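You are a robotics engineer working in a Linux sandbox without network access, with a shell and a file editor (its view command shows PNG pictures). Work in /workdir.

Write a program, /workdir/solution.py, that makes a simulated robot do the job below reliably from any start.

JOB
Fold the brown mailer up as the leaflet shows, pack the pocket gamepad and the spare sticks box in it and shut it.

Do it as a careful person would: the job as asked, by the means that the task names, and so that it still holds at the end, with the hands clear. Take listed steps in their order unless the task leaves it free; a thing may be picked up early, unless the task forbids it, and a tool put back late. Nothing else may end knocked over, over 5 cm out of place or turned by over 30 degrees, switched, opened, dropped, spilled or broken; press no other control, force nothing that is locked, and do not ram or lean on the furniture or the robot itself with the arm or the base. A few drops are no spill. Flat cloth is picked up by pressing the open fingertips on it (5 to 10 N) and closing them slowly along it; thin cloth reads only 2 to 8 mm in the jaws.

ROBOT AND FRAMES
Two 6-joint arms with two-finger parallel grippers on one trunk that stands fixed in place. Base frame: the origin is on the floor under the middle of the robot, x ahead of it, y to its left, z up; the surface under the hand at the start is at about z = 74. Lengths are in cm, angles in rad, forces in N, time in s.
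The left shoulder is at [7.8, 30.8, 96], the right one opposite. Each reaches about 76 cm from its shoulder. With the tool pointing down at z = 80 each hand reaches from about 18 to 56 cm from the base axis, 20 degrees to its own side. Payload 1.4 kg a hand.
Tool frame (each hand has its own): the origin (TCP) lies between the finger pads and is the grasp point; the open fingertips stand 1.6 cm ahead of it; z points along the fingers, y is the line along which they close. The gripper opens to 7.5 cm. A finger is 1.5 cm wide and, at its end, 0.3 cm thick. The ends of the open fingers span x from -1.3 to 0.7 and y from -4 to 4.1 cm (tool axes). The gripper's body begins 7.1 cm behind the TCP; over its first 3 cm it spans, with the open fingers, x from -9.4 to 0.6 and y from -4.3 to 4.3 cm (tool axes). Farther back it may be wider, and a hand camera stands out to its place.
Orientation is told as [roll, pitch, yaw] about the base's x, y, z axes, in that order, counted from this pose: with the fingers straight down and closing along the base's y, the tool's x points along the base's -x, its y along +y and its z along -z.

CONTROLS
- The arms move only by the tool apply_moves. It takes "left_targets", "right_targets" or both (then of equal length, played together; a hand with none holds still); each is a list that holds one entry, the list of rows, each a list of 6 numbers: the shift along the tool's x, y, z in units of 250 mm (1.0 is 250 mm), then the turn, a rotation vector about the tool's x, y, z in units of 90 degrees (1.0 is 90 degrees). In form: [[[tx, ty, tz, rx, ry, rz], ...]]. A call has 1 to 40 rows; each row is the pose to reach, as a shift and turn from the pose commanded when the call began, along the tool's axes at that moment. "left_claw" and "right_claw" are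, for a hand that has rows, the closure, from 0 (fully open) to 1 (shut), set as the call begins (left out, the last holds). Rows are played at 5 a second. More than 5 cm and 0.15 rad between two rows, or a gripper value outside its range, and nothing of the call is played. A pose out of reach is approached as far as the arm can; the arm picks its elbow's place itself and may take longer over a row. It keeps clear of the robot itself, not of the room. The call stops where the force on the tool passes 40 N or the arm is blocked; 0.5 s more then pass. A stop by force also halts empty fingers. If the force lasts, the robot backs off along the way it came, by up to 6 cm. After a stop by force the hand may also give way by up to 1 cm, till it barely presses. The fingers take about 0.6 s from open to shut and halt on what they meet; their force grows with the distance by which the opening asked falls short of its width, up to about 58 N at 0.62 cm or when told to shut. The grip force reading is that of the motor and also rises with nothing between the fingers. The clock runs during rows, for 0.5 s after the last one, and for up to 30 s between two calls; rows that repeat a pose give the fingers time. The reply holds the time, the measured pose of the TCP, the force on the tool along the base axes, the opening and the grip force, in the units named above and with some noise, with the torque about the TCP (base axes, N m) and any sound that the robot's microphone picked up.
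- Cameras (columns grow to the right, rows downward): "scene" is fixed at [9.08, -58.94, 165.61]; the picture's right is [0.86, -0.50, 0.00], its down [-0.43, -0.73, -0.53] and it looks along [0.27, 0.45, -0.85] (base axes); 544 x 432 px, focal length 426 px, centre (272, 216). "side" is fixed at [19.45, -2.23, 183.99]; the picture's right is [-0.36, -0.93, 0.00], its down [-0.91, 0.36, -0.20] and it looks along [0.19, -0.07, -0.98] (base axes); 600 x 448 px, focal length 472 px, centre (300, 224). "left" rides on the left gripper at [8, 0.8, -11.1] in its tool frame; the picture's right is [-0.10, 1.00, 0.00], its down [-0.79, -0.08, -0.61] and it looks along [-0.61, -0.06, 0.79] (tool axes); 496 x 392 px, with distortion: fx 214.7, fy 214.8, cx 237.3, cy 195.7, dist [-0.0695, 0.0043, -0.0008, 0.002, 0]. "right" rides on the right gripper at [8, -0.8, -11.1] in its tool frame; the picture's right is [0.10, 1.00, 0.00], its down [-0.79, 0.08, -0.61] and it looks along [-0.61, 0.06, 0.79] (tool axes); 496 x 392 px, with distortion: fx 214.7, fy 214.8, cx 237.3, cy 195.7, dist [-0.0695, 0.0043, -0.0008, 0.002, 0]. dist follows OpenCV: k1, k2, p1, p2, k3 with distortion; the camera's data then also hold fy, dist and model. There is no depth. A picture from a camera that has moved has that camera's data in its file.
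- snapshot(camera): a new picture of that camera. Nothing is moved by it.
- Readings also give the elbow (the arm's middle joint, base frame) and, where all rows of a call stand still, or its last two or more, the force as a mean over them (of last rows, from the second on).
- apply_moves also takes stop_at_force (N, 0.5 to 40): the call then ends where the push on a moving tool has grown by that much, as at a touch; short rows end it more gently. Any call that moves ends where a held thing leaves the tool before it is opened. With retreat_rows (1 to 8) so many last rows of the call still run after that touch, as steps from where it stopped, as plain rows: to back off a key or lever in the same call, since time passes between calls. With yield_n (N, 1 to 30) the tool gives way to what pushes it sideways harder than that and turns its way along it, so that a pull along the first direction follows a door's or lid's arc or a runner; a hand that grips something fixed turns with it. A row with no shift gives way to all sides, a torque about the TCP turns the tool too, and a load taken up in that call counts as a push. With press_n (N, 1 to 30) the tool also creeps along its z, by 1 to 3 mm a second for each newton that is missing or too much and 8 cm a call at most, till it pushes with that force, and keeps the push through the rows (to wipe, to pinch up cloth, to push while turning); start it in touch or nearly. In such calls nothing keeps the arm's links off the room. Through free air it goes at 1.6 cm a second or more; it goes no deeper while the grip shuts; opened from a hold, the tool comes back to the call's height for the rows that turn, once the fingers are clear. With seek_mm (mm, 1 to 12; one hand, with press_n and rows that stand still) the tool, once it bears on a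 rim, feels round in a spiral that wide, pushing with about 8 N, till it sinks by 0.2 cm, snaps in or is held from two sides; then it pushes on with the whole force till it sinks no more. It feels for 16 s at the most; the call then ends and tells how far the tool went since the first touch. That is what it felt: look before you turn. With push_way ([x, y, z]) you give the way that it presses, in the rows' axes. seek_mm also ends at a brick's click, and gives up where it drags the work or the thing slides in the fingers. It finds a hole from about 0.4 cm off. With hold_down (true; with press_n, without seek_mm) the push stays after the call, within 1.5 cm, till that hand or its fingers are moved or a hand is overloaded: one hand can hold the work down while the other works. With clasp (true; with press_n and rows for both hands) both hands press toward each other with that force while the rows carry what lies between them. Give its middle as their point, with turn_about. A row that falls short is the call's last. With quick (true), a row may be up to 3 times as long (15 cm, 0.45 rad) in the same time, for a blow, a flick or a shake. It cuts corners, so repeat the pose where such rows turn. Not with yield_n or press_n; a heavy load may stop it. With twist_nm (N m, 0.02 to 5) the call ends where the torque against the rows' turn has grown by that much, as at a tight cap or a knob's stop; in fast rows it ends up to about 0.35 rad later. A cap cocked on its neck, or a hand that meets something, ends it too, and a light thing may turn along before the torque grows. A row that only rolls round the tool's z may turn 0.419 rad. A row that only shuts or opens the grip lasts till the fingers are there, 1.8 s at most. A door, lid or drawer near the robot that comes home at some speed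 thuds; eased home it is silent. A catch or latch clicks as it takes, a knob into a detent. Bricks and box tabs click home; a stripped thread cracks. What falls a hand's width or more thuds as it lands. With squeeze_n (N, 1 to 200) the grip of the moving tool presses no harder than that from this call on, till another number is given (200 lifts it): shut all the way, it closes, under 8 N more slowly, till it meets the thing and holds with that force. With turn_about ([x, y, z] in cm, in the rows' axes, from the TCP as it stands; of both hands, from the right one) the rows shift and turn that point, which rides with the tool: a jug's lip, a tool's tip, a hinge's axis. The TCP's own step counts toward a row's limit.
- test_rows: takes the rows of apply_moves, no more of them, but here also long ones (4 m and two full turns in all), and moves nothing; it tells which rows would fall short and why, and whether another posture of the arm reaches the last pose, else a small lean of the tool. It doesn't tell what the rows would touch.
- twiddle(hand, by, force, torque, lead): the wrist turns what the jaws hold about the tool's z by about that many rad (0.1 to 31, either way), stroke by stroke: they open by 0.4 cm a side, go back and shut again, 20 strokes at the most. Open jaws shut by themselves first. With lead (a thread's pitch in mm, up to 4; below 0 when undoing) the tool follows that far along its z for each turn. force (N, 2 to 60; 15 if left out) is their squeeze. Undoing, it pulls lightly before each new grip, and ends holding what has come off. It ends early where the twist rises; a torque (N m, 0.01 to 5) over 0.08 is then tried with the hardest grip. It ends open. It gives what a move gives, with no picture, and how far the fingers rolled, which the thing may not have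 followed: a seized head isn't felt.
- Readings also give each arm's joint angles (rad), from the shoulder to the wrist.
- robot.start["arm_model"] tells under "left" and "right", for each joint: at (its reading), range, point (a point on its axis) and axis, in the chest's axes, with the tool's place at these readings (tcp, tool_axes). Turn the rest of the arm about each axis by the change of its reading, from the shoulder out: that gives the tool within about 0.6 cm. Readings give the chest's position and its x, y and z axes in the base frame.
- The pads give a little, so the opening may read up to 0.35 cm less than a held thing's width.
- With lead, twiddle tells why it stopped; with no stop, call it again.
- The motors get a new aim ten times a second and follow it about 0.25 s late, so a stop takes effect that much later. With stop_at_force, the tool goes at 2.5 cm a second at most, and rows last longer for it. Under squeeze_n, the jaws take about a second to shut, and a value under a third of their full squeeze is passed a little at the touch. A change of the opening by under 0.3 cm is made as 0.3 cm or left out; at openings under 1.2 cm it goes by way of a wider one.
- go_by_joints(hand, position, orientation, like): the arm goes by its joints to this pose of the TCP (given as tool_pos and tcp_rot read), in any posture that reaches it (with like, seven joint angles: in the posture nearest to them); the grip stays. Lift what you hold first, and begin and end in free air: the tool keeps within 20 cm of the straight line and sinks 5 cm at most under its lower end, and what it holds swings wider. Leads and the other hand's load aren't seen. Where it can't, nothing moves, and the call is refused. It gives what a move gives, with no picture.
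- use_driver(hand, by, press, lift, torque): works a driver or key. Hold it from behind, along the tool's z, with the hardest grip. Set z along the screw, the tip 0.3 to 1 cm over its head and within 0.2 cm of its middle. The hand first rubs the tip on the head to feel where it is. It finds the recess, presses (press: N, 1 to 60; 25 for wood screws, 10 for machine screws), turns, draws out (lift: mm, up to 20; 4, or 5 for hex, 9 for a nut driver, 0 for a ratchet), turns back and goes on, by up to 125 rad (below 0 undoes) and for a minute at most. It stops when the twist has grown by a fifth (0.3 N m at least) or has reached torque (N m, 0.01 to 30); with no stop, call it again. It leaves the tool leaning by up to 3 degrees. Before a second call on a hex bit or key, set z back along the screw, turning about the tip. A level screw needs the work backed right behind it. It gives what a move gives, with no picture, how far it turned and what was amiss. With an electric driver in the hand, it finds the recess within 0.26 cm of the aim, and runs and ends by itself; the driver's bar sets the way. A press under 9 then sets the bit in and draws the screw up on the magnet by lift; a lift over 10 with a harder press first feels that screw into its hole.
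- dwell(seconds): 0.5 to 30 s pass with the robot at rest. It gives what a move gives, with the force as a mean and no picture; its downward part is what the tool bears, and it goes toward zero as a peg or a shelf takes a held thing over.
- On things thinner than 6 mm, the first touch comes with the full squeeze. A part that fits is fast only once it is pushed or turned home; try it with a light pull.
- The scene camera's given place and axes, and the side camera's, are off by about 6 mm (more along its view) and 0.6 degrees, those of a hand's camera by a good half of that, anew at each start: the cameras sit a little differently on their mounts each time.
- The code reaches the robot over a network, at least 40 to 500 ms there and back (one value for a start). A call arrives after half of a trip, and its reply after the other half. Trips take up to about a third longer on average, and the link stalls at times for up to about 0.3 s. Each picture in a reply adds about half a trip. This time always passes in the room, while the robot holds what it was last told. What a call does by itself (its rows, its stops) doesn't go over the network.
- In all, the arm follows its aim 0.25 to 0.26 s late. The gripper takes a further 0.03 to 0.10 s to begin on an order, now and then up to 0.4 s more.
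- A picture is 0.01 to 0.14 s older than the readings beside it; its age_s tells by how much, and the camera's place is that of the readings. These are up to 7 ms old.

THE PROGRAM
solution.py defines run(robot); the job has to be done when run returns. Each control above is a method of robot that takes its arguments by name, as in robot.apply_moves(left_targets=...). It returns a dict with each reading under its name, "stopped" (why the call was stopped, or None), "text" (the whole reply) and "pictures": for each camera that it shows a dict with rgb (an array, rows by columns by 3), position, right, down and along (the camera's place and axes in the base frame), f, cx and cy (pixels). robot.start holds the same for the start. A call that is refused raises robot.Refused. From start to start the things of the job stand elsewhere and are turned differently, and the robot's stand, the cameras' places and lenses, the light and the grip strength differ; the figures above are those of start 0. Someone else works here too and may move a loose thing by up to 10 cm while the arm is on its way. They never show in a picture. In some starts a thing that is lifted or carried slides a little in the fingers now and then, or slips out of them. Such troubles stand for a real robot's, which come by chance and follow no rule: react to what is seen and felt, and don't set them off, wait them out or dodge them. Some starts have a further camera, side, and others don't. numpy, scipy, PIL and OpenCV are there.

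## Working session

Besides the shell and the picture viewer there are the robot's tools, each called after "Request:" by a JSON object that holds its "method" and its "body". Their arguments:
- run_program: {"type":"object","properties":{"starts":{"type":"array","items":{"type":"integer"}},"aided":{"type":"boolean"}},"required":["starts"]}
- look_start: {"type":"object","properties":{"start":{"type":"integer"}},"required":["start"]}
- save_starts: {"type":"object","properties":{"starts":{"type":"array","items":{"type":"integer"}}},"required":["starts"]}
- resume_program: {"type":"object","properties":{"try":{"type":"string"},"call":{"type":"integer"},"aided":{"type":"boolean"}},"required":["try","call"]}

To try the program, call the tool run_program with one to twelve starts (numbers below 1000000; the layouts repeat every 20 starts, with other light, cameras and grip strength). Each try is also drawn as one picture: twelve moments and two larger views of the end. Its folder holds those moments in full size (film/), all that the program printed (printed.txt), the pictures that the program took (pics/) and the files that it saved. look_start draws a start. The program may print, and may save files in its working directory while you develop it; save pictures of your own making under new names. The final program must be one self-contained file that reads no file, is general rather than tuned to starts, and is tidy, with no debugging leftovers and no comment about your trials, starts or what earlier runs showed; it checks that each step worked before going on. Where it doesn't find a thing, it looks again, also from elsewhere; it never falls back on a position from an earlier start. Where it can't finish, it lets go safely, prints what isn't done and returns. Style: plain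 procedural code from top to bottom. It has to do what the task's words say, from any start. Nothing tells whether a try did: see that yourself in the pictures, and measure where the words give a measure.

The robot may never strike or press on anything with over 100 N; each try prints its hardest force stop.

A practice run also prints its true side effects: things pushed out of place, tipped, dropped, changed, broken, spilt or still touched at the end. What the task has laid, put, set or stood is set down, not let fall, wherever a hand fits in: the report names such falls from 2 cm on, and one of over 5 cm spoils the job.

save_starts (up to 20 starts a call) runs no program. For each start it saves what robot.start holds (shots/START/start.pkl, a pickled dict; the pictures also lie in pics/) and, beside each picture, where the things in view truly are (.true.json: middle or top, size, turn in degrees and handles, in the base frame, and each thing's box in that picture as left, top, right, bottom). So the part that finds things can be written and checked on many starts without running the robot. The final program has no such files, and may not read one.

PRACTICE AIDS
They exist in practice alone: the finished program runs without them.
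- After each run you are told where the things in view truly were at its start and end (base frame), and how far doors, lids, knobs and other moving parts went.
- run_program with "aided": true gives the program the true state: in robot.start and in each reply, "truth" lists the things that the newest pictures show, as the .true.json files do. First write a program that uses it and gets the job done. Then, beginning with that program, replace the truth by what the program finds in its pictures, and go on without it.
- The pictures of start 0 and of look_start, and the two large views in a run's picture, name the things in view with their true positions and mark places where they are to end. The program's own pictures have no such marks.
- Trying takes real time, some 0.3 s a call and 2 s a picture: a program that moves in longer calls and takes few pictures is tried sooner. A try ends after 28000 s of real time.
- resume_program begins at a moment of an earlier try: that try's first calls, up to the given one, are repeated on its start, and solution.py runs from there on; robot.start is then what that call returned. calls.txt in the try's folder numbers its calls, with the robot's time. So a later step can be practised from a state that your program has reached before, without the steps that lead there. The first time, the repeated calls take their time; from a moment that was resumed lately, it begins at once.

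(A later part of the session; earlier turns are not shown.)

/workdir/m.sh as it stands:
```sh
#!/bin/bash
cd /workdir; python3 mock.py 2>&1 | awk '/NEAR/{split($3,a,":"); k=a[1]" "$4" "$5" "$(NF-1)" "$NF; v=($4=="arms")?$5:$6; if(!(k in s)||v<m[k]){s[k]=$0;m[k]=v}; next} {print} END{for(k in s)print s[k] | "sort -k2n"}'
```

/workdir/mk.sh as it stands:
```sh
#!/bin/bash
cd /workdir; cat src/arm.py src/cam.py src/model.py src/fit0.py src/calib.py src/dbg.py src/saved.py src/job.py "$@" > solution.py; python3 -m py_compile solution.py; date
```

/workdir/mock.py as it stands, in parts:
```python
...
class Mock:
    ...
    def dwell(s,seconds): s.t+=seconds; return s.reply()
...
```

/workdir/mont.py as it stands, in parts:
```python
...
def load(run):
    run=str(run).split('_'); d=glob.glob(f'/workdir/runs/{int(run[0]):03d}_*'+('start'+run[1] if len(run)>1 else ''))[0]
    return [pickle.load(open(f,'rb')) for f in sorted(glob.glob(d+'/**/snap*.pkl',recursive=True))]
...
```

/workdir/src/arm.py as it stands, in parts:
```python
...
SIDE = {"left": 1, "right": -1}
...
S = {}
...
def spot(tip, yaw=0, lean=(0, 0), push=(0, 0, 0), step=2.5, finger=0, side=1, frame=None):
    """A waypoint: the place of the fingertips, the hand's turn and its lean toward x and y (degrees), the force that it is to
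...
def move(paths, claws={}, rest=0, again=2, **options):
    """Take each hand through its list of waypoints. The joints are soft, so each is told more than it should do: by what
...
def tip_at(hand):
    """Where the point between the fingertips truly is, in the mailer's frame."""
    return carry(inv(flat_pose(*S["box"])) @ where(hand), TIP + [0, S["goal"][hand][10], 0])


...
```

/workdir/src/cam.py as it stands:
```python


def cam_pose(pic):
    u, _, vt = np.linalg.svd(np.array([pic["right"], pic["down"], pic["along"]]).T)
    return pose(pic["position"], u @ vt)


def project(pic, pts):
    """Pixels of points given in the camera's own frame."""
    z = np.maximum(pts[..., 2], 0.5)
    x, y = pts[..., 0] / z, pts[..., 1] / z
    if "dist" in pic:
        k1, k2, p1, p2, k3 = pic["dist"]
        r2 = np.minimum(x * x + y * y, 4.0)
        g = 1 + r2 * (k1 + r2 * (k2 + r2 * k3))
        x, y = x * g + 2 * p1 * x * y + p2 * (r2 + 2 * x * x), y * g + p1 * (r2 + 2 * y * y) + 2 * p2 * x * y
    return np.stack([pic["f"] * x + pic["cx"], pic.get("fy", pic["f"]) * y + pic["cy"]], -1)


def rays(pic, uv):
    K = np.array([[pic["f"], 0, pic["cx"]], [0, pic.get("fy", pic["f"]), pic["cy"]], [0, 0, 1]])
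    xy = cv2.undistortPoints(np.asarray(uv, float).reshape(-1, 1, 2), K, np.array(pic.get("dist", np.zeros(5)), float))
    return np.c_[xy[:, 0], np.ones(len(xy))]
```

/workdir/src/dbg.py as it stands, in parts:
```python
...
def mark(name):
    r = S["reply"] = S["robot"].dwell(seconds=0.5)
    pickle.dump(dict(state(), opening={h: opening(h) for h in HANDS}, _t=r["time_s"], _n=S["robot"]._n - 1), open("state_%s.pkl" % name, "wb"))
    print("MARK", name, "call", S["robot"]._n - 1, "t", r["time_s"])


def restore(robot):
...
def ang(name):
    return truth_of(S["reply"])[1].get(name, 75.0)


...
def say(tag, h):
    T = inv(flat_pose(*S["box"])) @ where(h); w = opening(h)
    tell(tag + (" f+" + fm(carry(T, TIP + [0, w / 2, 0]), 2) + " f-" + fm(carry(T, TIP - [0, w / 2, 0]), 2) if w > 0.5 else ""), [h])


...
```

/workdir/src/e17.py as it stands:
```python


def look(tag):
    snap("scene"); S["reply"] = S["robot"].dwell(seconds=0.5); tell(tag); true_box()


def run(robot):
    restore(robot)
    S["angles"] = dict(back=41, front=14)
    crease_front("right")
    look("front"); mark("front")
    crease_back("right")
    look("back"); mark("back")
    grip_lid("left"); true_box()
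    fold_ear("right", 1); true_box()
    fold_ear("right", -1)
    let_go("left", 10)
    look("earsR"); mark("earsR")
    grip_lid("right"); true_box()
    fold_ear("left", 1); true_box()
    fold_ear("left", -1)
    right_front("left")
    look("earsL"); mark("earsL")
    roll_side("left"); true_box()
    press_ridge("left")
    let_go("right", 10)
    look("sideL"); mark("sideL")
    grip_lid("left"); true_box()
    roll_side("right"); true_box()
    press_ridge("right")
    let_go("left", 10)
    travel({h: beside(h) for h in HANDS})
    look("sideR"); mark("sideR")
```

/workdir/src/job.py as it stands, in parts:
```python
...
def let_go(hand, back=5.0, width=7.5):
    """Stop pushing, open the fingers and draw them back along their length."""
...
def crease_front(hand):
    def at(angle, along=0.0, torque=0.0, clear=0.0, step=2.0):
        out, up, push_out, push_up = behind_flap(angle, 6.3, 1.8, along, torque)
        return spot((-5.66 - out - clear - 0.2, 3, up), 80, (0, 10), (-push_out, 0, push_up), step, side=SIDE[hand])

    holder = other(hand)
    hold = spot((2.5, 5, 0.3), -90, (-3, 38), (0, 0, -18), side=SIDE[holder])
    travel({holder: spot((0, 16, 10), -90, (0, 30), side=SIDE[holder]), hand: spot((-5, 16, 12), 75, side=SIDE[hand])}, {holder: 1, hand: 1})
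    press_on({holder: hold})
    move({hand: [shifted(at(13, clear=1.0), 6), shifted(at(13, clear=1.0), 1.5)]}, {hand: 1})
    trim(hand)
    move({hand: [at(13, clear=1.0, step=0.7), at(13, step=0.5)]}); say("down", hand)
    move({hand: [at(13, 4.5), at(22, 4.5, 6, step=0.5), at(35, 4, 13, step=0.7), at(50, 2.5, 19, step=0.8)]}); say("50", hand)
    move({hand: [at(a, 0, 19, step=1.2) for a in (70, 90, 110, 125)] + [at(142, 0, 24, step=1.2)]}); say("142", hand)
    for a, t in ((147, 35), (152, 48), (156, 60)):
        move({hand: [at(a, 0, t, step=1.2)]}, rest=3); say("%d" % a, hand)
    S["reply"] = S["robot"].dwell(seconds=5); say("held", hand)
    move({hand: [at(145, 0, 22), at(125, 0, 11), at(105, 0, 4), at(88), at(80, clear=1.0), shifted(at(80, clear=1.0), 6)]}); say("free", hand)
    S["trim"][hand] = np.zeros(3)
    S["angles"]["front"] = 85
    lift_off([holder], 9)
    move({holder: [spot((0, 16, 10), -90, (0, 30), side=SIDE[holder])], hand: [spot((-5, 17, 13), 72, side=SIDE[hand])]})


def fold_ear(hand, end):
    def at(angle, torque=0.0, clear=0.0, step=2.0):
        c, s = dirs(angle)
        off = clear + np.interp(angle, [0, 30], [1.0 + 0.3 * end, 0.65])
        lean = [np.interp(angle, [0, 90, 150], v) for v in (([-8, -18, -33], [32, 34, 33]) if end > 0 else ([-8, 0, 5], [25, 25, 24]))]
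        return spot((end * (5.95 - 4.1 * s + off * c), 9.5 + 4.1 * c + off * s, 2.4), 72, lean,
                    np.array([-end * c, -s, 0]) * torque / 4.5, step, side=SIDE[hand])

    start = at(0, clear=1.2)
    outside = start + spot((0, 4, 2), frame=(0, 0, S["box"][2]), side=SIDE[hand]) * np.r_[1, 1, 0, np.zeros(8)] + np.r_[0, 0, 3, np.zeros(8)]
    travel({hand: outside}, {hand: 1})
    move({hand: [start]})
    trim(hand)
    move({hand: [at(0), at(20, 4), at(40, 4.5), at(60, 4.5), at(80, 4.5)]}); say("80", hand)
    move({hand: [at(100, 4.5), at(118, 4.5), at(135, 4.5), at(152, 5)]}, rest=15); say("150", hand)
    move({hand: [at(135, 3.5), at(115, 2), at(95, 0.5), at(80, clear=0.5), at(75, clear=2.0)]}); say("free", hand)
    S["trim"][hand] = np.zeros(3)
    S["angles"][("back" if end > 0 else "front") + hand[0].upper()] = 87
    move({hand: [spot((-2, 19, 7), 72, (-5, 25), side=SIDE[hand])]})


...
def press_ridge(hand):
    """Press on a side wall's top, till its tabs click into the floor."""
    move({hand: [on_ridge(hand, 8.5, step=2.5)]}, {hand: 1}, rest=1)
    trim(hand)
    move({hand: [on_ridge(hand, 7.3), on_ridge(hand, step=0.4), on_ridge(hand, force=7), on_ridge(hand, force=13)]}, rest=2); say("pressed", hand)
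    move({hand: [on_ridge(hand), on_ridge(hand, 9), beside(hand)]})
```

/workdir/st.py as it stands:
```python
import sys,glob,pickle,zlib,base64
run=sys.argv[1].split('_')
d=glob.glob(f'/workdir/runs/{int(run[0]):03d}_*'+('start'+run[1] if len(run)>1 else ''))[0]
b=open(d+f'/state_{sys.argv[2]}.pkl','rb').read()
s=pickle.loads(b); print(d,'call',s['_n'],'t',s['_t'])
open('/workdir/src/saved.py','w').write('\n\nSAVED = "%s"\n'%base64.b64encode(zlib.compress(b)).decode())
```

Request:
{"method": "resume_program", "body": {"try": "034_start12", "call": 96, "aided": true}}

```text
start 12: the program ran to its end; ended at 200 s after 17 calls; force stops 0; side effects: none; picture: runs/049_start12/film.png
truly, at the start (base frame, cm): brown mailer middle [32.8, -0.5, 74.1], turned -87.0 degrees; pocket gamepad middle [43.8, 21.8, 74.8], turned -158.0 degrees; brown mailer inside top [33.2, -0.5, 74.3], turned -87.0 degrees; spare sticks box middle [45.4, -32.0, 75.0], turned -119.0 degrees; brown mailer right wall top middle [33.5, -17.0, 74.1], turned to 0.0 degrees (shut 90.0, open 0.0); brown mailer right inner wall middle [33.6, -20.4, 74.1], turned to 0.0 degrees (shut 90.0, open 0.0); brown mailer left wall top middle [32.0, 15.9, 74.1], turned to 0.0 degrees (shut 90.0, open 0.0); brown mailer right outer wall middle [33.3, -13.5, 74.1], turned to -0.0 degrees (shut 90.0, open 0.0); brown mailer left inner wall middle [31.9, 19.4, 74.1], turned to 0.0 degrees (shut 90.0, open 0.0); brown mailer left outer wall middle [32.2, 12.5, 74.1], turned to -0.0 degrees (shut 90.0, open 0.0); brown mailer left back ear middle [40.9, 11.8, 74.1], turned to 0.0 degrees (shut 90.0, open 0.0); brown mailer right back ear middle [41.9, -12.1, 74.1], turned to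 0.0 degrees (shut 90.0, open 0.0); brown mailer right front ear middle [24.6, -12.9, 74.1], turned to -0.0 degrees (shut 90.0, open 0.0); brown mailer left front ear middle [23.6, 11.1, 74.1], turned to -0.0 degrees (shut 90.0, open 0.0); brown mailer left lid wing middle [49.8, 11.3, 74.1], turned to 0.0 degrees (shut 90.0, open 0.0); brown mailer right lid wing middle [50.7, -10.8, 74.1], turned to 0.0 degrees (shut 90.0, open 0.0)
truly, at the end (base frame, cm): brown mailer middle [36.6, -1.4, 74.1], turned -87.0 degrees; pocket gamepad middle [46.7, 22.2, 74.8], turned -157.0 degrees; brown mailer inside top [37.0, -1.4, 74.3], turned -87.0 degrees; spare sticks box middle [45.4, -32.0, 75.0], turned -119.0 degrees; brown mailer left wall top middle [35.6, 15.1, 74.2], turned to 0.2 degrees (shut 90.0, open 0.0); brown mailer left inner wall middle [35.4, 18.5, 74.2], turned to 0.0 degrees (shut 90.0, open 0.0); brown mailer left outer wall middle [35.8, 11.6, 74.2], turned to 0.0 degrees (shut 90.0, open 0.0); brown mailer left front ear middle [28.9, 9.6, 77.3], turned to -39.3 degrees (shut 90.0, open 0.0); brown mailer right front ear middle [30.3, -13.2, 77.3], turned to -39.3 degrees (shut 90.0, open 0.0); brown mailer left back ear middle [43.8, 11.1, 76.1], turned to 0.0 degrees (shut 90.0, open 0.0); brown mailer left lid wing middle [50.5, 10.5, 81.9], turned to 0.0 degrees (shut 90.0, open 0.0); brown mailer right wall top middle [37.6, -17.8, 74.2], turned to 0.1 degrees (shut 90.0, open 0.0); brown mailer right outer wall middle [37.4, -14.4, 74.2], turned to 0.0 degrees (shut 90.0, open 0.0); brown mailer right inner wall middle [37.8, -21.3, 74.2], turned to -0.1 degrees (shut 90.0, open 0.0); brown mailer right back ear middle [45.2, -12.9, 76.1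], turned to -0.3 degrees (shut 90.0, open 0.0); brown mailer front wall middle [31.2, -1.7, 77.3], turned to 93.9 degrees (shut 90.0, open 0.0)
truly, parts that move: brown mailer right wall top turns from 90 (shut) to 0 (open) degrees: 0 at the start, 0 to 0.3 on the way, 0.1 at the end; brown mailer right inner wall turns from 90 (shut) to 0 (open) degrees: 0 at the start, -0.1 to 0 on the way, -0.1 at the end; brown mailer left wall top turns from 90 (shut) to 0 (open) degrees: 0 at the start, 0 to 0.2 on the way, 0.2 at the end; brown mailer right outer wall turns from 90 (shut) to 0 (open) degrees: -0 at the start, -0 to 0.8 on the way, 0 at the end; brown mailer left inner wall turns from 90 (shut) to 0 (open) degrees: 0 at the start, 0 to 0 on the way, 0 at the end; brown mailer left outer wall turns from 90 (shut) to 0 (open) degrees: -0 at the start, -0 to 0.2 on the way, 0 at the end; brown mailer left back ear turns from 90 (shut) to 0 (open) degrees: 0 at the start, 0 to 0 on the way, 0 at the end; brown mailer right back ear turns from 90 (shut) to 0 (open) degrees: 0 at the start, -0.3 to 0 on the way, -0.3 at the end
down t=174 (36.0,-1.3,1.0,0.0) back=41 front=16 | r(-13.5,-2.9,0.4) off(-1.0,0.1,0.1) F(-6,-0,2)
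50 t=176 (36.5,-1.4,3.0,0.0) back=41 front=43 | r(-11.1,-3.5,3.0) off(-0.7,-0.5,-0.1) F(-5,-2,-2)
142 t=178 (36.6,-1.4,3.0,0.0) back=41 front=137 frontL=-4 frontR=-4 | r(-2.3,-2.9,3.4) off(0.3,0.1,0.3) F(-8,-2,7)
147 t=180 (36.6,-1.4,3.0,0.0) back=41 front=141 frontL=-13 frontR=-13 | r(-2.0,-2.8,3.1) off(0.2,0.2,0.4) F(-7,-2,10)
152 t=182 (36.6,-1.4,3.0,0.0) back=41 front=146 frontL=-25 frontR=-25 | r(-1.8,-2.8,2.9) off(0.2,0.2,0.5) F(-8,-2,14)
156 t=183 (36.6,-1.4,3.0,0.0) back=41 front=151 frontL=-43 frontR=-43 | r(-1.6,-2.8,2.5) off(0.3,0.2,0.4) F(-4,-1,17)
held t=189 (36.6,-1.4,3.0,0.0) back=41 front=159 frontL=-72 frontR=-72 | r(-1.2,-2.7,2.0) off(0.7,0.3,-0.1) F(-4,1,13)
free t=192 (36.6,-1.4,3.0,0.0) back=41 front=94 frontL=-39 frontR=-39 | r(-8.2,-2.7,10.8) off(0.2,0.3,0.3) F(3,1,-2)
front t=199 (36.6,-1.4,3.0,0.0) front=94 frontL=-39 frontR=-39 | l(-0.1,16.0,9.9) off(-0.1,-0.0,-0.1) F(2,-0,-1) r(-4.9,-17.2,13.2) off(0.1,-0.2,0.2) F(0,-0,-0)
MARK front call 17 t 200.0
```

```bash
cd /workdir && python3 - <<'EOF'
s=open('src/job.py').read()
s=s.replace('''    for a, t in ((147, 35), (152, 48), (156, 60)):
        move({hand: [at(a, 0, t, step=1.2)]}, rest=3); say("%d" % a, hand)
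    S["reply"] = S["robot"].dwell(seconds=5); say("held", hand)
''','''    move({hand: [at(150, 0, 46, step=1.2)]}, rest=15); say("held", hand)
''')
s=s.replace('start = at(0, clear=1.2)','start = at(-8 + 8 * end, clear=1.2)')
open('src/job.py','w').write(s)
EOF
./mk.sh src/e17.py && ./m.sh | grep -v "card 0.[0-3] f[12].1 \(wing\|tuck\)"
```

```text
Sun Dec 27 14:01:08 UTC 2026
mock ok: time 253 calls 135
  NEAR 45 fold_ear:769<run:881 right card 0.2 j6 wingR
  NEAR 68 fold_ear:769<run:886 left card 0.3 j6 wingL
  NEAR 72 right_front:818<run:887 left trunk 1.2 caml
```

Request:
{"method": "resume_program", "body": {"try": "034_start12", "call": 96, "aided": true}}

```text
start 12: the program ran to its end; ended at 437 s after 135 calls; force stops 0; side effects: none; picture: runs/050_start12/film.png
truly, at the start (base frame, cm): brown mailer middle [32.8, -0.5, 74.1], turned -87.0 degrees; pocket gamepad middle [43.8, 21.8, 74.8], turned -158.0 degrees; brown mailer inside top [33.2, -0.5, 74.3], turned -87.0 degrees; spare sticks box middle [45.4, -32.0, 75.0], turned -119.0 degrees; brown mailer right wall top middle [33.5, -17.0, 74.1], turned to 0.0 degrees (shut 90.0, open 0.0); brown mailer right inner wall middle [33.6, -20.4, 74.1], turned to 0.0 degrees (shut 90.0, open 0.0); brown mailer left wall top middle [32.0, 15.9, 74.1], turned to 0.0 degrees (shut 90.0, open 0.0); brown mailer right outer wall middle [33.3, -13.5, 74.1], turned to -0.0 degrees (shut 90.0, open 0.0); brown mailer left inner wall middle [31.9, 19.4, 74.1], turned to 0.0 degrees (shut 90.0, open 0.0); brown mailer left outer wall middle [32.2, 12.5, 74.1], turned to -0.0 degrees (shut 90.0, open 0.0); brown mailer left back ear middle [40.9, 11.8, 74.1], turned to 0.0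 degrees (shut 90.0, open 0.0); brown mailer right back ear middle [41.9, -12.1, 74.1], turned to 0.0 degrees (shut 90.0, open 0.0); brown mailer right front ear middle [24.6, -12.9, 74.1], turned to -0.0 degrees (shut 90.0, open 0.0); brown mailer left front ear middle [23.6, 11.1, 74.1], turned to -0.0 degrees (shut 90.0, open 0.0); brown mailer left lid wing middle [49.8, 11.3, 74.1], turned to 0.0 degrees (shut 90.0, open 0.0); brown mailer right lid wing middle [50.7, -10.8, 74.1], turned to 0.0 degrees (shut 90.0, open 0.0)
truly, at the end (base frame, cm): brown mailer middle [35.1, -2.3, 74.1], turned -82.0 degrees; pocket gamepad middle [46.7, 22.2, 74.8], turned -157.0 degrees; brown mailer inside top [35.5, -2.3, 74.3], turned -82.0 degrees; spare sticks box middle [45.4, -32.0, 75.0], turned -119.0 degrees; brown mailer right wall top middle [36.9, -16.0, 79.3], turned to 49.4 degrees (shut 90.0, open 0.0); brown mailer left wall top middle [33.3, 11.4, 79.3], turned to 53.6 degrees (shut 90.0, open 0.0); brown mailer left lid wing middle [40.9, 9.6, 85.9], turned to 0.6 degrees (shut 90.0, open 0.0); brown mailer right lid wing middle [43.8, -12.3, 85.9], turned to 0.3 degrees (shut 90.0, open 0.0); brown mailer right inner wall middle [36.5, -13.0, 80.6], turned to 61.8 degrees (shut 90.0, open 0.0); brown mailer left inner wall middle [33.7, 8.3, 80.4], turned to 62.5 degrees (shut 90.0, open 0.0); brown mailer right outer wall middle [36.7, -14.1, 76.6], turned to 50.0 degrees (shut 90.0, open 0.0); brown mailer left outer wall middle [33.6, 9.5, 76.6], turned to 49.7 degrees (shut 90.0, open 0.0); brown mailer right front ear middle [32.9, -12.5, 77.4], turned to 81.9 degrees (shut 90.0, open 0.0); brown mailer left back ear middle [37.5, 7.7, 77.5], turned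 to 87.9 degrees (shut 90.0, open 0.0); brown mailer left front ear middle [30.3, 7.0, 77.4], turned to 82.6 degrees (shut 90.0, open 0.0); brown mailer right back ear middle [40.0, -11.3, 77.5], turned to 89.3 degrees (shut 90.0, open 0.0)
truly, parts that move: brown mailer right wall top turns from 90 (shut) to 0 (open) degrees: 0 at the start, 0 to 88.4 on the way, 49.4 at the end; brown mailer right inner wall turns from 90 (shut) to 0 (open) degrees: 0 at the start, -0.1 to 110.5 on the way, 61.8 at the end; brown mailer left wall top turns from 90 (shut) to 0 (open) degrees: 0 at the start, -0.8 to 94.8 on the way, 53.6 at the end; brown mailer right outer wall turns from 90 (shut) to 0 (open) degrees: -0 at the start, -0 to 90.4 on the way, 50 at the end; brown mailer left inner wall turns from 90 (shut) to 0 (open) degrees: 0 at the start, 0 to 111.7 on the way, 62.5 at the end; brown mailer left outer wall turns from 90 (shut) to 0 (open) degrees: -0 at the start, -0 to 90.4 on the way, 49.7 at the end; brown mailer left back ear turns from 90 (shut) to 0 (open) degrees: 0 at the start, -6.2 to 156 on the way, 87.9 at the end; brown mailer right back ear turns from 90 (shut) to 0 (open) degrees: 0 at the start, -0.8 to 161.1 on the way, 89.3 at the end
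91 frontR=86 innerL=63 innerR=4 lid=2 outerL=50 outerR=76 topL=54 topR=5 | r(-2.8,-11.9,9.7) off(0.2,0.2,-0.0) F(0,1,1) w5.18 g0
80 f+(-3.17,-6.92,6.55) f-(-2.95,-11.72,4.61) t=402 (36.2,-1.5,4.0,0.0) backL=88 backR=91 front=82 frontR=90 innerL=63 innerR=35 lid=2 outerR=90 topL=54 topR=67 | r(-3.2,-6.9,6.6) off(-0.1,-0.9,-0.7) F(-1,-2,5) w5.18 g0
3.9 f+(-3.19,-7.21,6.04) f-(-3.01,-10.79,4.53) t=403 (36.2,-1.5,4.0,0.0) backL=88 backR=91 front=82 frontR=89 innerL=63 innerR=31 lid=2 outerR=88 topL=54 topR=81 | r(-3.2,-7.2,6.0) off(-0.2,-0.3,-0.8) F(1,1,5) w3.89 g0
move cut short: stopped in row 2 (right hand): the held thing left the tool; the commanded pose is now the measured one
95 f+(-3.15,-8.13,5.80) f-(-3.02,-10.37,4.83) t=406 (36.2,-1.6,4.0,0.0) backL=88 backR=91 front=83 frontR=89 innerL=63 innerR=45 lid=2 outerR=88 topL=54 topR=84 | r(-3.2,-8.1,5.8) off(-0.1,-0.3,-0.8) F(3,4,0) w2.44 g3
127 f+(-3.53,-8.05,4.71) f-(-3.42,-10.61,3.74) t=408 (36.2,-1.6,4.0,0.0) backL=88 backR=91 front=83 frontR=89 innerL=63 innerR=61 lid=2 outerR=88 topL=54 topR=85 | r(-3.5,-8.1,4.7) off(-0.5,-0.5,-0.8) F(-0,1,4) w2.74 g1
142 f+(-3.68,-7.92,3.67) f-(-3.63,-10.31,3.18) t=410 (36.2,-1.6,4.0,0.0) backL=88 backR=91 front=83 frontR=89 innerL=63 innerR=68 lid=2 outerL=50 outerR=89 topL=54 topR=86 | r(-3.7,-7.8,3.7) off(-0.7,-0.3,-0.6) F(-2,-0,3) w2.44 g1
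156 f+(-3.47,-7.82,2.38) f-(-3.47,-10.26,2.38) t=411 (36.2,-1.6,4.0,0.0) backL=88 backR=90 front=84 frontR=89 innerL=63 innerR=73 lid=2 outerL=50 outerR=89 topL=54 topR=88 | r(-3.5,-7.7,2.4) off(-0.5,-0.2,-0.2) F(-3,-3,2) w2.44 g2
pinch f+(-3.48,-9.40,2.42) f-(-3.49,-10.22,2.42) t=414 (36.2,-1.6,4.0,0.0) backL=88 backR=90 front=84 frontR=90 innerL=63 innerR=110 lid=3 outerL=50 outerR=90 topL=54 topR=70 | r(-3.5,-9.8,2.4) off(-0.5,-0.4,0.0) F(0,-0,1) w0.82 g58
MARK pinch call 123 t 415.2
free f+(-5.50,-7.95,9.15) f-(-5.49,-10.99,9.17) t=418 (36.2,-1.6,4.0,0.0) backL=88 backR=89 frontR=82 innerL=62 innerR=62 lid=3 outerL=50 outerR=51 topL=54 topR=50 | r(-5.5,-9.5,9.2) off(-0.2,0.3,0.0) F(1,0,-3) w3.04 g0
pressed t=422 (36.2,-1.6,4.0,0.0) backL=88 backR=89 front=84 frontR=82 innerL=62 innerR=68 lid=3 outerR=50 topL=54 topR=49 | r(-2.9,-9.6,6.9) off(0.1,-0.2,0.3) F(-1,0,19)
sideR t=435 (35.1,-2.3,8.0,0.0) backL=88 backR=89 frontL=83 frontR=82 innerL=62 innerR=62 outerL=50 outerR=50 topL=54 topR=49 | l(-1.8,22.3,13.7) off(-0.4,0.1,-0.3) F(2,-1,-1) w7.49 g0 r(-1.2,-23.3,14.3) off(0.4,-0.3,0.3) F(-2,1,0)
MARK sideR call 135 t 436.6
```

```bash
cd /workdir && cut -c1-250 runs/050_start12/printed.txt | grep -v "^\(over\|begun\|91\|119\|gripped\|tipped\|under\)" | sed 's/ backL=\(89\|90\|88\)//; s/ backR=\(89\|90\|88\)//' | head -58
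```

```text
down t=174 (36.0,-1.3,1.0,0.0) back=41 front=17 | r(-13.5,-3.0,0.4) off(-1.1,-0.0,0.0) F(-6,0,3)
50 t=176 (36.6,-1.4,4.0,0.0) back=41 front=43 | r(-11.0,-3.6,3.0) off(-0.6,-0.6,-0.2) F(-4,-2,-3)
142 t=179 (36.6,-1.4,4.0,0.0) back=41 front=137 frontL=-5 frontR=-5 | r(-2.2,-2.9,3.4) off(0.4,0.1,0.4) F(-3,-0,6)
held t=183 (36.6,-1.4,4.0,0.0) back=41 front=146 frontL=-26 frontR=-26 | r(-1.7,-2.8,2.8) off(0.4,0.2,0.3) F(-8,-1,12)
free t=186 (36.6,-1.4,4.0,0.0) back=41 front=83 frontL=-10 frontR=-10 | r(-7.9,-2.7,10.9) off(0.5,0.3,0.3) F(2,2,-1)
front t=192 (36.7,-1.4,4.0,0.0) front=83 frontL=-10 frontR=-10 | l(-0.0,15.9,9.9) off(-0.0,-0.1,-0.1) F(2,-1,-1) r(-4.9,-16.8,13.0) off(0.1,0.2,-0.0) F(-1,-0,-2)
MARK front call 14 t 193.5
down t=204 (36.7,-1.4,4.0,0.0) back=43 frontL=-10 | r(18.4,-9.7,8.9) off(0.1,0.1,-0.3) F(7,2,-0)
147 t=212 (36.6,-1.4,4.0,0.0) front=83 frontL=-10 frontR=-10 lid=15 | r(-5.9,-9.7,8.1) off(0.4,0.1,-0.0) F(3,0,2)
held t=222 (36.6,-1.4,4.0,0.0) backL=-6 front=83 frontL=-10 frontR=-10 lid=13 | r(-6.1,-9.7,8.1) off(0.2,0.1,-0.0) F(3,1,0)
free t=226 (36.6,-1.4,4.0,0.0) back=80 front=83 frontL=-10 lid=3 | r(11.3,-9.5,18.8) off(0.2,0.2,-0.3) F(6,2,1)
back t=230 (36.6,-1.5,4.0,0.0) back=80 front=83 frontL=-10 lid=3 | l(-0.0,17.7,5.6) off(0.3,-0.3,0.3) F(1,-0,-1) r(11.3,-9.5,18.8) off(0.2,0.2,-0.3) F(4,2,1)
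MARK back call 29 t 230.9
held t=239 (36.4,-1.5,5.0,0.0) back=87 frontL=-10 frontR=-10 lid=3 | l(5.4,7.8,11.3) off(-0.1,0.0,-0.2) F(1,1,8) w0.23 g59
80 t=244 (36.2,-1.4,4.0,0.0) back=87 backR=74 frontR=-10 lid=3 | r(2.4,-11.2,2.3) off(0.4,-0.3,-0.1) F(3,-2,-2)
150 t=248 (36.4,-1.5,5.0,0.0) back=87 backR=161 front=83 frontR=-10 lid=3 | r(3.8,-6.4,2.4) off(0.4,-0.2,-0.0) F(-0,-1,2)
free t=250 (36.4,-1.5,5.0,0.0) back=87 backR=92 frontR=-10 lid=3 | r(2.9,-13.3,2.3) off(0.3,-0.1,-0.1) F(-3,1,1)
80 t=256 (36.5,-1.6,6.0,0.0) back=87 backR=92 front=89 frontR=82 lid=3 | r(-2.4,-11.0,2.5) off(-0.3,-0.2,0.1) F(-3,-2,2)
150 t=261 (36.4,-1.5,5.0,0.0) back=87 backR=92 front=76 frontR=145 lid=3 | r(-3.3,-6.4,2.4) off(0.1,-0.2,-0.0) F(3,-0,-1)
free t=263 (36.4,-1.5,5.0,0.0) back=87 backR=92 frontR=82 lid=3 | r(-2.4,-13.2,2.4) off(0.3,-0.0,0.0) F(4,0,-2)
earsR t=270 (36.3,-1.6,5.0,0.0) backR=92 frontR=82 lid=3 | l(6.0,15.3,17.8) off(0.2,-0.1,-0.1) F(-0,-1,-2) w7.49 g0 r(-1.9,-19.0,7.0) off(0.1,-0.0,-0.0) F(0,1,-1)
MARK earsR call 52 t 271.7
held t=285 (36.0,-1.6,5.0,0.0) back=86 backR=92 frontR=82 lid=3 | r(5.3,-7.7,11.2) off(-0.2,0.1,-0.3) F(-2,0,8) w0.23 g59
80 t=295 (35.9,-1.7,5.0,0.0) back=86 backL=72 backR=91 frontL=-10 frontR=82 lid=4 | l(2.3,11.0,2.7) off(0.2,0.2,0.3) F(3,2,-4)
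150 t=299 (36.0,-1.6,5.0,0.0) back=86 backL=156 backR=91 front=76 frontL=-10 frontR=82 lid=4 | l(3.7,6.3,2.4) off(0.3,0.2,-0.0) F(-1,2,3)
free t=301 (36.0,-1.6,5.0,0.0) back=86 backR=91 frontL=-10 frontR=82 lid=4 | l(2.9,13.2,2.5) off(0.2,0.1,0.1) F(-1,-1,-2)
80 t=307 (36.0,-1.6,4.0,0.0) back=86 backR=91 front=88 frontL=81 lid=4 | l(-2.2,10.7,2.5) off(-0.2,-0.1,0.1) F(-4,2,2)
150 t=312 (36.0,-1.6,5.0,0.0) back=86 backR=91 front=76 frontL=146 frontR=82 lid=4 | l(-3.5,6.0,2.5) off(-0.1,-0.2,0.1) F(-0,1,1)
free t=314 (36.0,-1.6,5.0,0.0) back=86 backR=91 frontL=83 frontR=82 lid=4 | l(-2.4,13.3,2.6) off(0.3,0.2,0.2) F(3,-2,-2)
front in t=322 (36.1,-1.6,4.0,0.0) back=87 backR=91 front=92 frontL=83 frontR=82 lid=3 | l(-7.2,8.3,4.5) off(-0.6,0.3,0.0) F(-6,3,3)
earsL t=327 (36.1,-1.6,4.0,0.0) back=87 backR=91 front=84 frontR=82 lid=3 | l(-1.2,22.1,13.6) off(-0.1,-0.1,-0.4) F(-3,-0,-1) r(5.6,-7.7,11.2) off(-0.2,0.1,-0.3) F(-0,0,8) w0.23 g59
MARK earsL call 75 t 328.3
down t=335 (36.4,-2.1,3.0,0.0) back=89 backR=91 frontL=83 frontR=82 innerL=12 outerL=15 topL=13 | l(-2.9,19.9,4.3) off(0.1,0.3,0.1) F(1,4,-2) r(5.6,-8.4,11.1) off(0.2,-0.6,-0.4) F(3,-3,15) w0.23 g58
72 t=338 (36.4,-2.1,3.0,0.0) back=88 backR=91 frontL=85 frontR=82 innerL=6 lid=2 outerL=66 topL=7 | l(-2.8,12.9,9.8) off(0.2,0.1,0.2) F(1,2,-1)
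open f+(-2.57,16.73,7.74) f-(-2.86,12.04,9.91) t=340 (36.4,-2.1,3.0,0.0) back=89 backR=91 frontL=86 frontR=82 innerL=4 lid=2 outerL=73 topL=5 | l(-2.9,12.0,9.9) off(0.1,-0.1,0.2) F(-1,0,2) w5.18 g0
80 f+(-3.03,11.38,4.65) f-(-3.27,6.63,6.72) t=342 (36.4,-2.1,3.0,0.0) back=88 backR=91 front=82 frontL=90 innerL=24 lid=2 outerL=90 topL=70 | l(-3.3,6.6,6.7) off(-0.3,0.6,-0.6) F(1,3,6) w5.18 g0
3.9 f+(-2.88,10.33,4.94) f-(-3.11,6.80,6.56) t=344 (36.4,-2.1,3.0,0.0) back=88 backR=91 front=82 frontL=90 innerL=25 lid=2 outerL=90 topL=74 | l(-3.1,6.8,6.6) off(-0.1,-0.1,-0.2) F(0,-2,5) w3.89 g1
move cut short: stopped in row 2 (left hand): the held thing left the tool; the commanded pose is now the measured one
95 f+(-2.81,9.95,5.18) f-(-2.96,7.74,6.19) t=347 (36.5,-2.1,3.0,0.0) back=88 backR=91 front=84 frontL=89 innerL=26 lid=2 outerL=88 topL=91 | l(-3.0,7.7,6.2) off(0.0,-0.1,-0.4) F(2,-4,5) w2.44 g4
127 f+(-2.98,10.21,4.31) f-(-3.12,7.67,5.33) t=349 (36.5,-2.1,3.0,0.0) back=88 backR=91 front=84 frontL=89 innerL=42 lid=2 outerL=88 topL=93 | l(-3.1,7.7,5.3) off(-0.1,0.0,-0.2) F(0,1,5) w2.74 g1
142 f+(-3.16,9.86,3.42) f-(-3.24,7.22,4.01) t=350 (36.5,-2.1,3.0,0.0) back=88 backR=91 front=85 frontL=90 innerL=54 lid=2 outerL=89 topL=94 | l(-3.2,7.3,4.0) off(-0.2,-0.3,-0.3) F(-2,2,4) w2.71 g1
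156 f+(-3.08,9.80,2.37) f-(-3.09,7.09,2.42) t=351 (36.5,-2.1,3.0,0.0) back=88 backR=91 front=85 frontL=90 innerL=63 lid=2 outerL=89 topL=95 | l(-3.1,7.1,2.4) off(-0.1,-0.5,-0.2) F(-2,2,3) w2.71 g0
pinch f+(-3.20,9.75,2.39) f-(-3.20,8.93,2.39) t=354 (36.4,-2.1,3.0,0.0) back=86 backR=91 front=85 frontL=90 innerL=112 lid=5 outerL=90 topL=68 | l(-3.2,9.3,2.4) off(-0.2,-0.1,-0.0) F(2,-5,-1) w0.82 g59
MARK pinch call 91 t 354.9
free f+(-5.03,10.99,9.00) f-(-5.03,7.95,8.98) t=358 (36.4,-2.1,3.0,0.0) back=86 backR=91 front=84 frontL=83 innerL=62 lid=5 outerL=51 topL=53 | l(-5.0,9.5,9.0) off(0.0,0.1,-0.1) F(1,1,-3) w3.04 g0
pressed t=362 (36.3,-2.1,3.0,0.0) back=87 backR=91 front=84 frontL=82 innerL=64 lid=4 outerL=50 topL=54 | l(-3.3,9.5,6.7) off(-0.3,0.1,0.1) F(1,0,18)
sideL t=372 (36.1,-2.0,2.0,0.0) backR=91 frontL=83 frontR=82 innerL=63 lid=3 outerL=50 topL=54 | l(-1.9,22.3,14.0) off(-0.1,0.2,0.0) F(1,1,-2) r(5.4,-15.1,17.5) off(-0.1,0.2,-0.4) F(-0,1,-2) w7.46 g0
MARK sideL call 102 t 372.8
held t=384 (36.0,-2.0,3.0,0.0) back=86 frontL=83 innerL=63 lid=4 outerL=50 topL=54 | l(5.6,7.8,11.5) off(0.1,0.1,-0.0) F(0,1,10) w0.23 g59
down t=394 (36.2,-1.5,4.0,0.0) back=88 frontR=82 innerL=63 innerR=10 lid=2 outerL=50 outerR=18 topL=54 topR=11 | l(5.7,8.1,11.5) off(0.2,0.3,-0.0) F(2,2,15) w0.23 g59 r(-2.9,-19.9,4.1) off(0.1,-0.3,-0.1) F(2,-2,-2)
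72 t=396 (36.2,-1.5,4.0,0.0) backR=91 frontR=85 innerL=63 innerR=6 lid=2 outerL=50 outerR=69 topL=54 topR=7 | r(-2.7,-12.8,9.5) off(0.3,0.1,-0.0) F(3,-1,-1)
open f+(-2.78,-11.95,9.70) f-(-2.51,-16.66,7.55) t=399 (36.2,-1.5,4.0,0.0) backR=91 frontR=86 innerL=63 innerR=4 lid=2 outerL=50 outerR=76 topL=54 topR=5 | r(-2.8,-11.9,9.7) off(0.2,0.2,-0.0) F(0,1,1) w5.18 g0
80 f+(-3.17,-6.92,6.55) f-(-2.95,-11.72,4.61) t=402 (36.2,-1.5,4.0,0.0) backR=91 front=82 frontR=90 innerL=63 innerR=35 lid=2 outerR=90 topL=54 topR=67 | r(-3.2,-6.9,6.6) off(-0.1,-0.9,-0.7) F(-1,-2,5) w5.18 g0
3.9 f+(-3.19,-7.21,6.04) f-(-3.01,-10.79,4.53) t=403 (36.2,-1.5,4.0,0.0) backR=91 front=82 frontR=89 innerL=63 innerR=31 lid=2 outerR=88 topL=54 topR=81 | r(-3.2,-7.2,6.0) off(-0.2,-0.3,-0.8) F(1,1,5) w3.89 g0
move cut short: stopped in row 2 (right hand): the held thing left the tool; the commanded pose is now the measured one
95 f+(-3.15,-8.13,5.80) f-(-3.02,-10.37,4.83) t=406 (36.2,-1.6,4.0,0.0) backR=91 front=83 frontR=89 innerL=63 innerR=45 lid=2 outerR=88 topL=54 topR=84 | r(-3.2,-8.1,5.8) off(-0.1,-0.3,-0.8) F(3,4,0) w2.44 g3
127 f+(-3.53,-8.05,4.71) f-(-3.42,-10.61,3.74) t=408 (36.2,-1.6,4.0,0.0) backR=91 front=83 frontR=89 innerL=63 innerR=61 lid=2 outerR=88 topL=54 topR=85 | r(-3.5,-8.1,4.7) off(-0.5,-0.5,-0.8) F(-0,1,4) w2.74 g1
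142 f+(-3.68,-7.92,3.67) f-(-3.63,-10.31,3.18) t=410 (36.2,-1.6,4.0,0.0) backR=91 front=83 frontR=89 innerL=63 innerR=68 lid=2 outerL=50 outerR=89 topL=54 topR=86 | r(-3.7,-7.8,3.7) off(-0.7,-0.3,-0.6) F(-2,-0,3) w2.44 g1
```

```bash
cd /workdir && cat > src/e20.py <<'EOF'


def run(robot):
    restore(robot)
    hand = "left"
    def at(y, z, lean, push=(0, 0), step=1.5, width=0.0):
        return spot((-3.0, y, z), 0, (np.interp(y, [13, 18], [-16, -8]), lean), (0, *push), step, -width / 2, SIDE[hand])
    for n, f in ((20, 0), (12, 6), (8, 8), (8, 12), (5, 10)):
        move({hand: [at(9.45, 2.4, 0, (0, -f))]}, {hand: 1}, rest=2, squeeze_n=n); say("drag %d %d" % (n, f), hand)
        if tip_at(hand)[2] < 1.0:
            break
    move({hand: [at(9.45, 2.4, 0)]}, rest=1); say("eased", hand)
    let_go(hand, 7, 3.0); say("free", hand)
    if ang("outerL") > 85:
        press_ridge("left")
    mark("pressed")
EOF
python3 - <<'EOF'
import pickle
print(pickle.load(open('/workdir/runs/050_start12/state_pinch.pkl','rb'))['_n'])
EOF
grep -n "dwell" runs/050_start12/calls.txt | sed -n 1,40p | cut -c1-100
```

```text
123
41:41 44.0 s dwell
49:49 58.4 s dwell
58:58 78.7 s dwell
68:68 102.6 s dwell
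73:73 115.3 s dwell
74:74 116.7 s dwell
83:83 132.6 s dwell
85:85 135.8 s dwell
95:95 160.2 s dwell
96:96 161.5 s dwell
109:109 192.2 s dwell
110:110 193.5 s dwell
120:120 222.4 s dwell
124:124 229.5 s dwell
125:125 230.9 s dwell
147:147 270.5 s dwell
148:148 271.7 s dwell
170:170 327.0 s dwell
171:171 328.3 s dwell
187:187 354.9 s dwell
197:197 371.5 s dwell
198:198 372.8 s dwell
219:219 415.2 s dwell
230:230 435.3 s dwell
231:231 436.6 s dwell
```

```bash
cd /workdir && sed -i 's/hand = "left"/hand = "right"/; s/outerL/outerR/; s/press_ridge("left")/press_ridge("right")/' src/e20.py && python3 st.py 50 pinch && ./mk.sh src/e20.py
```

```text
/workdir/runs/050_start12 call 123 t 415.2
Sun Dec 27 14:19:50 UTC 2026
```

Request:
{"method": "resume_program", "body": {"try": "050_start12", "call": 219, "aided": true}}

```text
start 12: the program ran to its end; ended at 435 s after 12 calls; force stops 0; side effects: pk mailer lid is still touched; pk mailer left dust is still touched; picture: runs/051_start12/film.png
truly, at the start (base frame, cm): brown mailer middle [32.8, -0.5, 74.1], turned -87.0 degrees; pocket gamepad middle [43.8, 21.8, 74.8], turned -158.0 degrees; brown mailer inside top [33.2, -0.5, 74.3], turned -87.0 degrees; spare sticks box middle [45.4, -32.0, 75.0], turned -119.0 degrees; brown mailer right wall top middle [33.5, -17.0, 74.1], turned to 0.0 degrees (shut 90.0, open 0.0); brown mailer right inner wall middle [33.6, -20.4, 74.1], turned to 0.0 degrees (shut 90.0, open 0.0); brown mailer left wall top middle [32.0, 15.9, 74.1], turned to 0.0 degrees (shut 90.0, open 0.0); brown mailer right outer wall middle [33.3, -13.5, 74.1], turned to -0.0 degrees (shut 90.0, open 0.0); brown mailer left inner wall middle [31.9, 19.4, 74.1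], turned to 0.0 degrees (shut 90.0, open 0.0); brown mailer left outer wall middle [32.2, 12.5, 74.1], turned to -0.0 degrees (shut 90.0, open 0.0); brown mailer left back ear middle [40.9, 11.8, 74.1], turned to 0.0 degrees (shut 90.0, open 0.0); brown mailer right back ear middle [41.9, -12.1, 74.1], turned to 0.0 degrees (shut 90.0, open 0.0); brown mailer right front ear middle [24.6, -12.9, 74.1], turned to -0.0 degrees (shut 90.0, open 0.0); brown mailer left front ear middle [23.6, 11.1, 74.1], turned to -0.0 degrees (shut 90.0, open 0.0); brown mailer left lid wing middle [49.8, 11.3, 74.1], turned to 0.0 degrees (shut 90.0, open 0.0); brown mailer right lid wing middle [50.7, -10.8, 74.1], turned to 0.0 degrees (shut 90.0, open 0.0)
truly, at the end (base frame, cm): brown mailer middle [36.2, -1.6, 74.2], turned -86.0 degrees; pocket gamepad middle [46.7, 22.2, 74.8], turned -157.0 degrees; brown mailer inside top [36.6, -1.6, 74.3], turned -86.0 degrees; spare sticks box middle [45.4, -32.0, 75.0], turned -119.0 degrees; brown mailer left lid wing middle [41.2, 9.8, 86.0], turned to 0.5 degrees (shut 90.0, open 0.0); brown mailer left inner wall middle [35.4, 9.1, 80.4], turned to 62.5 degrees (shut 90.0, open 0.0); brown mailer lid middle [42.0, -1.2, 85.9], turned to 2.2 degrees (shut 90.0, open 0.0); brown mailer left back ear middle [38.8, 8.1, 77.2], turned to 88.1 degrees (shut 90.0, open 0.0); brown mailer left wall top middle [35.2, 12.2, 79.3], turned to 53.7 degrees (shut 90.0, open 0.0); brown mailer left outer wall middle [35.4, 10.2, 76.6], turned to 49.4 degrees (shut 90.0, open 0.0); brown mailer tuck flap middle [42.1, -1.2, 94.2], turned to -1.4 degrees (shut 90.0, open 0.0); brown mailer back wall middle [41.9, -1.2, 77.3], turned to 88.2 degrees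 (shut 90.0, open 0.0); brown mailer left front ear middle [32.2, 7.8, 77.3], turned to 84.4 degrees (shut 90.0, open 0.0); brown mailer right lid wing middle [42.8, -12.2, 86.0], turned to 0.3 degrees (shut 90.0, open 0.0); brown mailer right wall top middle [36.9, -11.1, 80.5], turned to 91.1 degrees (shut 90.0, open 0.0); brown mailer front wall middle [30.4, -2.1, 77.3], turned to 87.5 degrees (shut 90.0, open 0.0)
truly, parts that move: brown mailer right wall top turns from 90 (shut) to 0 (open) degrees: 0 at the start, 0 to 92 on the way, 91.1 at the end; brown mailer right inner wall turns from 90 (shut) to 0 (open) degrees: 0 at the start, -0.1 to 110.5 on the way, 88.4 at the end; brown mailer left wall top turns from 90 (shut) to 0 (open) degrees: 0 at the start, -0.8 to 94.8 on the way, 53.7 at the end; brown mailer right outer wall turns from 90 (shut) to 0 (open) degrees: -0 at the start, -0 to 90.4 on the way, 90 at the end; brown mailer left inner wall turns from 90 (shut) to 0 (open) degrees: 0 at the start, 0 to 111.7 on the way, 62.5 at the end; brown mailer left outer wall turns from 90 (shut) to 0 (open) degrees: -0 at the start, -0 to 90.4 on the way, 49.4 at the end; brown mailer left back ear turns from 90 (shut) to 0 (open) degrees: 0 at the start, -6.2 to 156 on the way, 88.1 at the end; brown mailer right back ear turns from 90 (shut) to 0 (open) degrees: 0 at the start, -0.8 to 161.1 on the way, 89.6 at the end
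drag 20 0 f+(-3.55,-9.26,2.42) f-(-3.55,-10.15,2.42) t=417 (36.2,-1.6,4.0,0.0) backL=88 backR=90 front=84 frontR=90 innerL=63 innerR=110 lid=3 outerL=50 outerR=90 topL=54 topR=70 | r(-3.5,-9.7,2.4) off(-0.5,-0.3,0.0) F(1,0,0) w0.89 g22
drag 12 6 f+(-3.51,-9.27,2.43) f-(-3.51,-10.16,2.43) t=418 (36.2,-1.6,4.0,0.0) backL=88 backR=90 front=84 frontR=90 innerL=63 innerR=110 lid=3 outerL=50 outerR=90 topL=54 topR=70 | r(-3.5,-9.7,2.4) off(-0.5,-0.3,0.0) F(-1,-0,12) w0.89 g12
drag 8 8 f+(-3.50,-9.22,2.30) f-(-3.50,-10.14,2.30) t=420 (36.2,-1.6,4.0,0.0) backL=88 backR=90 front=87 frontR=90 innerL=63 innerR=100 lid=3 outerR=90 topL=54 topR=81 | r(-3.5,-9.7,2.3) off(-0.5,-0.3,-0.1) F(0,-0,13) w0.92 g8 heard: click, click
drag 8 12 f+(-3.49,-9.32,1.62) f-(-3.49,-10.24,1.62) t=421 (36.2,-1.6,4.0,0.0) backL=88 backR=90 front=87 frontR=90 innerL=63 innerR=99 lid=3 outerR=90 topL=54 topR=82 | r(-3.5,-9.8,1.6) off(-0.5,-0.4,-0.8) F(2,1,12) w0.92 g8
drag 5 10 f+(-3.54,-9.25,1.63) f-(-3.54,-10.17,1.63) t=422 (36.2,-1.6,4.0,0.0) backL=88 backR=90 front=87 frontR=90 innerL=63 innerR=99 lid=3 outerR=90 topL=54 topR=82 | r(-3.5,-9.7,1.6) off(-0.5,-0.3,-0.8) F(0,1,5) w0.92 g8
eased f+(-3.59,-9.41,1.64) f-(-3.59,-10.33,1.65) t=424 (36.2,-1.6,4.0,0.0) backL=88 backR=90 front=87 frontR=90 innerL=63 innerR=99 lid=3 outerL=49 outerR=90 topL=54 topR=82 | r(-3.6,-9.9,1.6) off(-0.6,-0.5,-0.8) F(-1,-1,-4) w0.92 g7
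free f+(-5.35,-8.30,9.08) f-(-5.35,-11.34,9.09) t=427 (36.2,-1.6,4.0,0.0) backL=88 backR=90 frontR=90 innerL=63 innerR=98 lid=3 outerL=49 outerR=90 topL=54 topR=81 | r(-5.3,-9.8,9.1) off(0.1,-0.0,-0.0) F(-0,-0,-3) w3.04 g0
pressed t=431 (36.2,-1.6,4.0,0.0) backL=88 backR=90 front=88 frontR=90 innerL=63 innerR=88 lid=2 outerR=90 topL=54 topR=92 | r(-3.4,-9.5,6.6) off(-0.4,-0.2,0.0) F(2,1,20)
MARK pressed call 12 t 435.1
```

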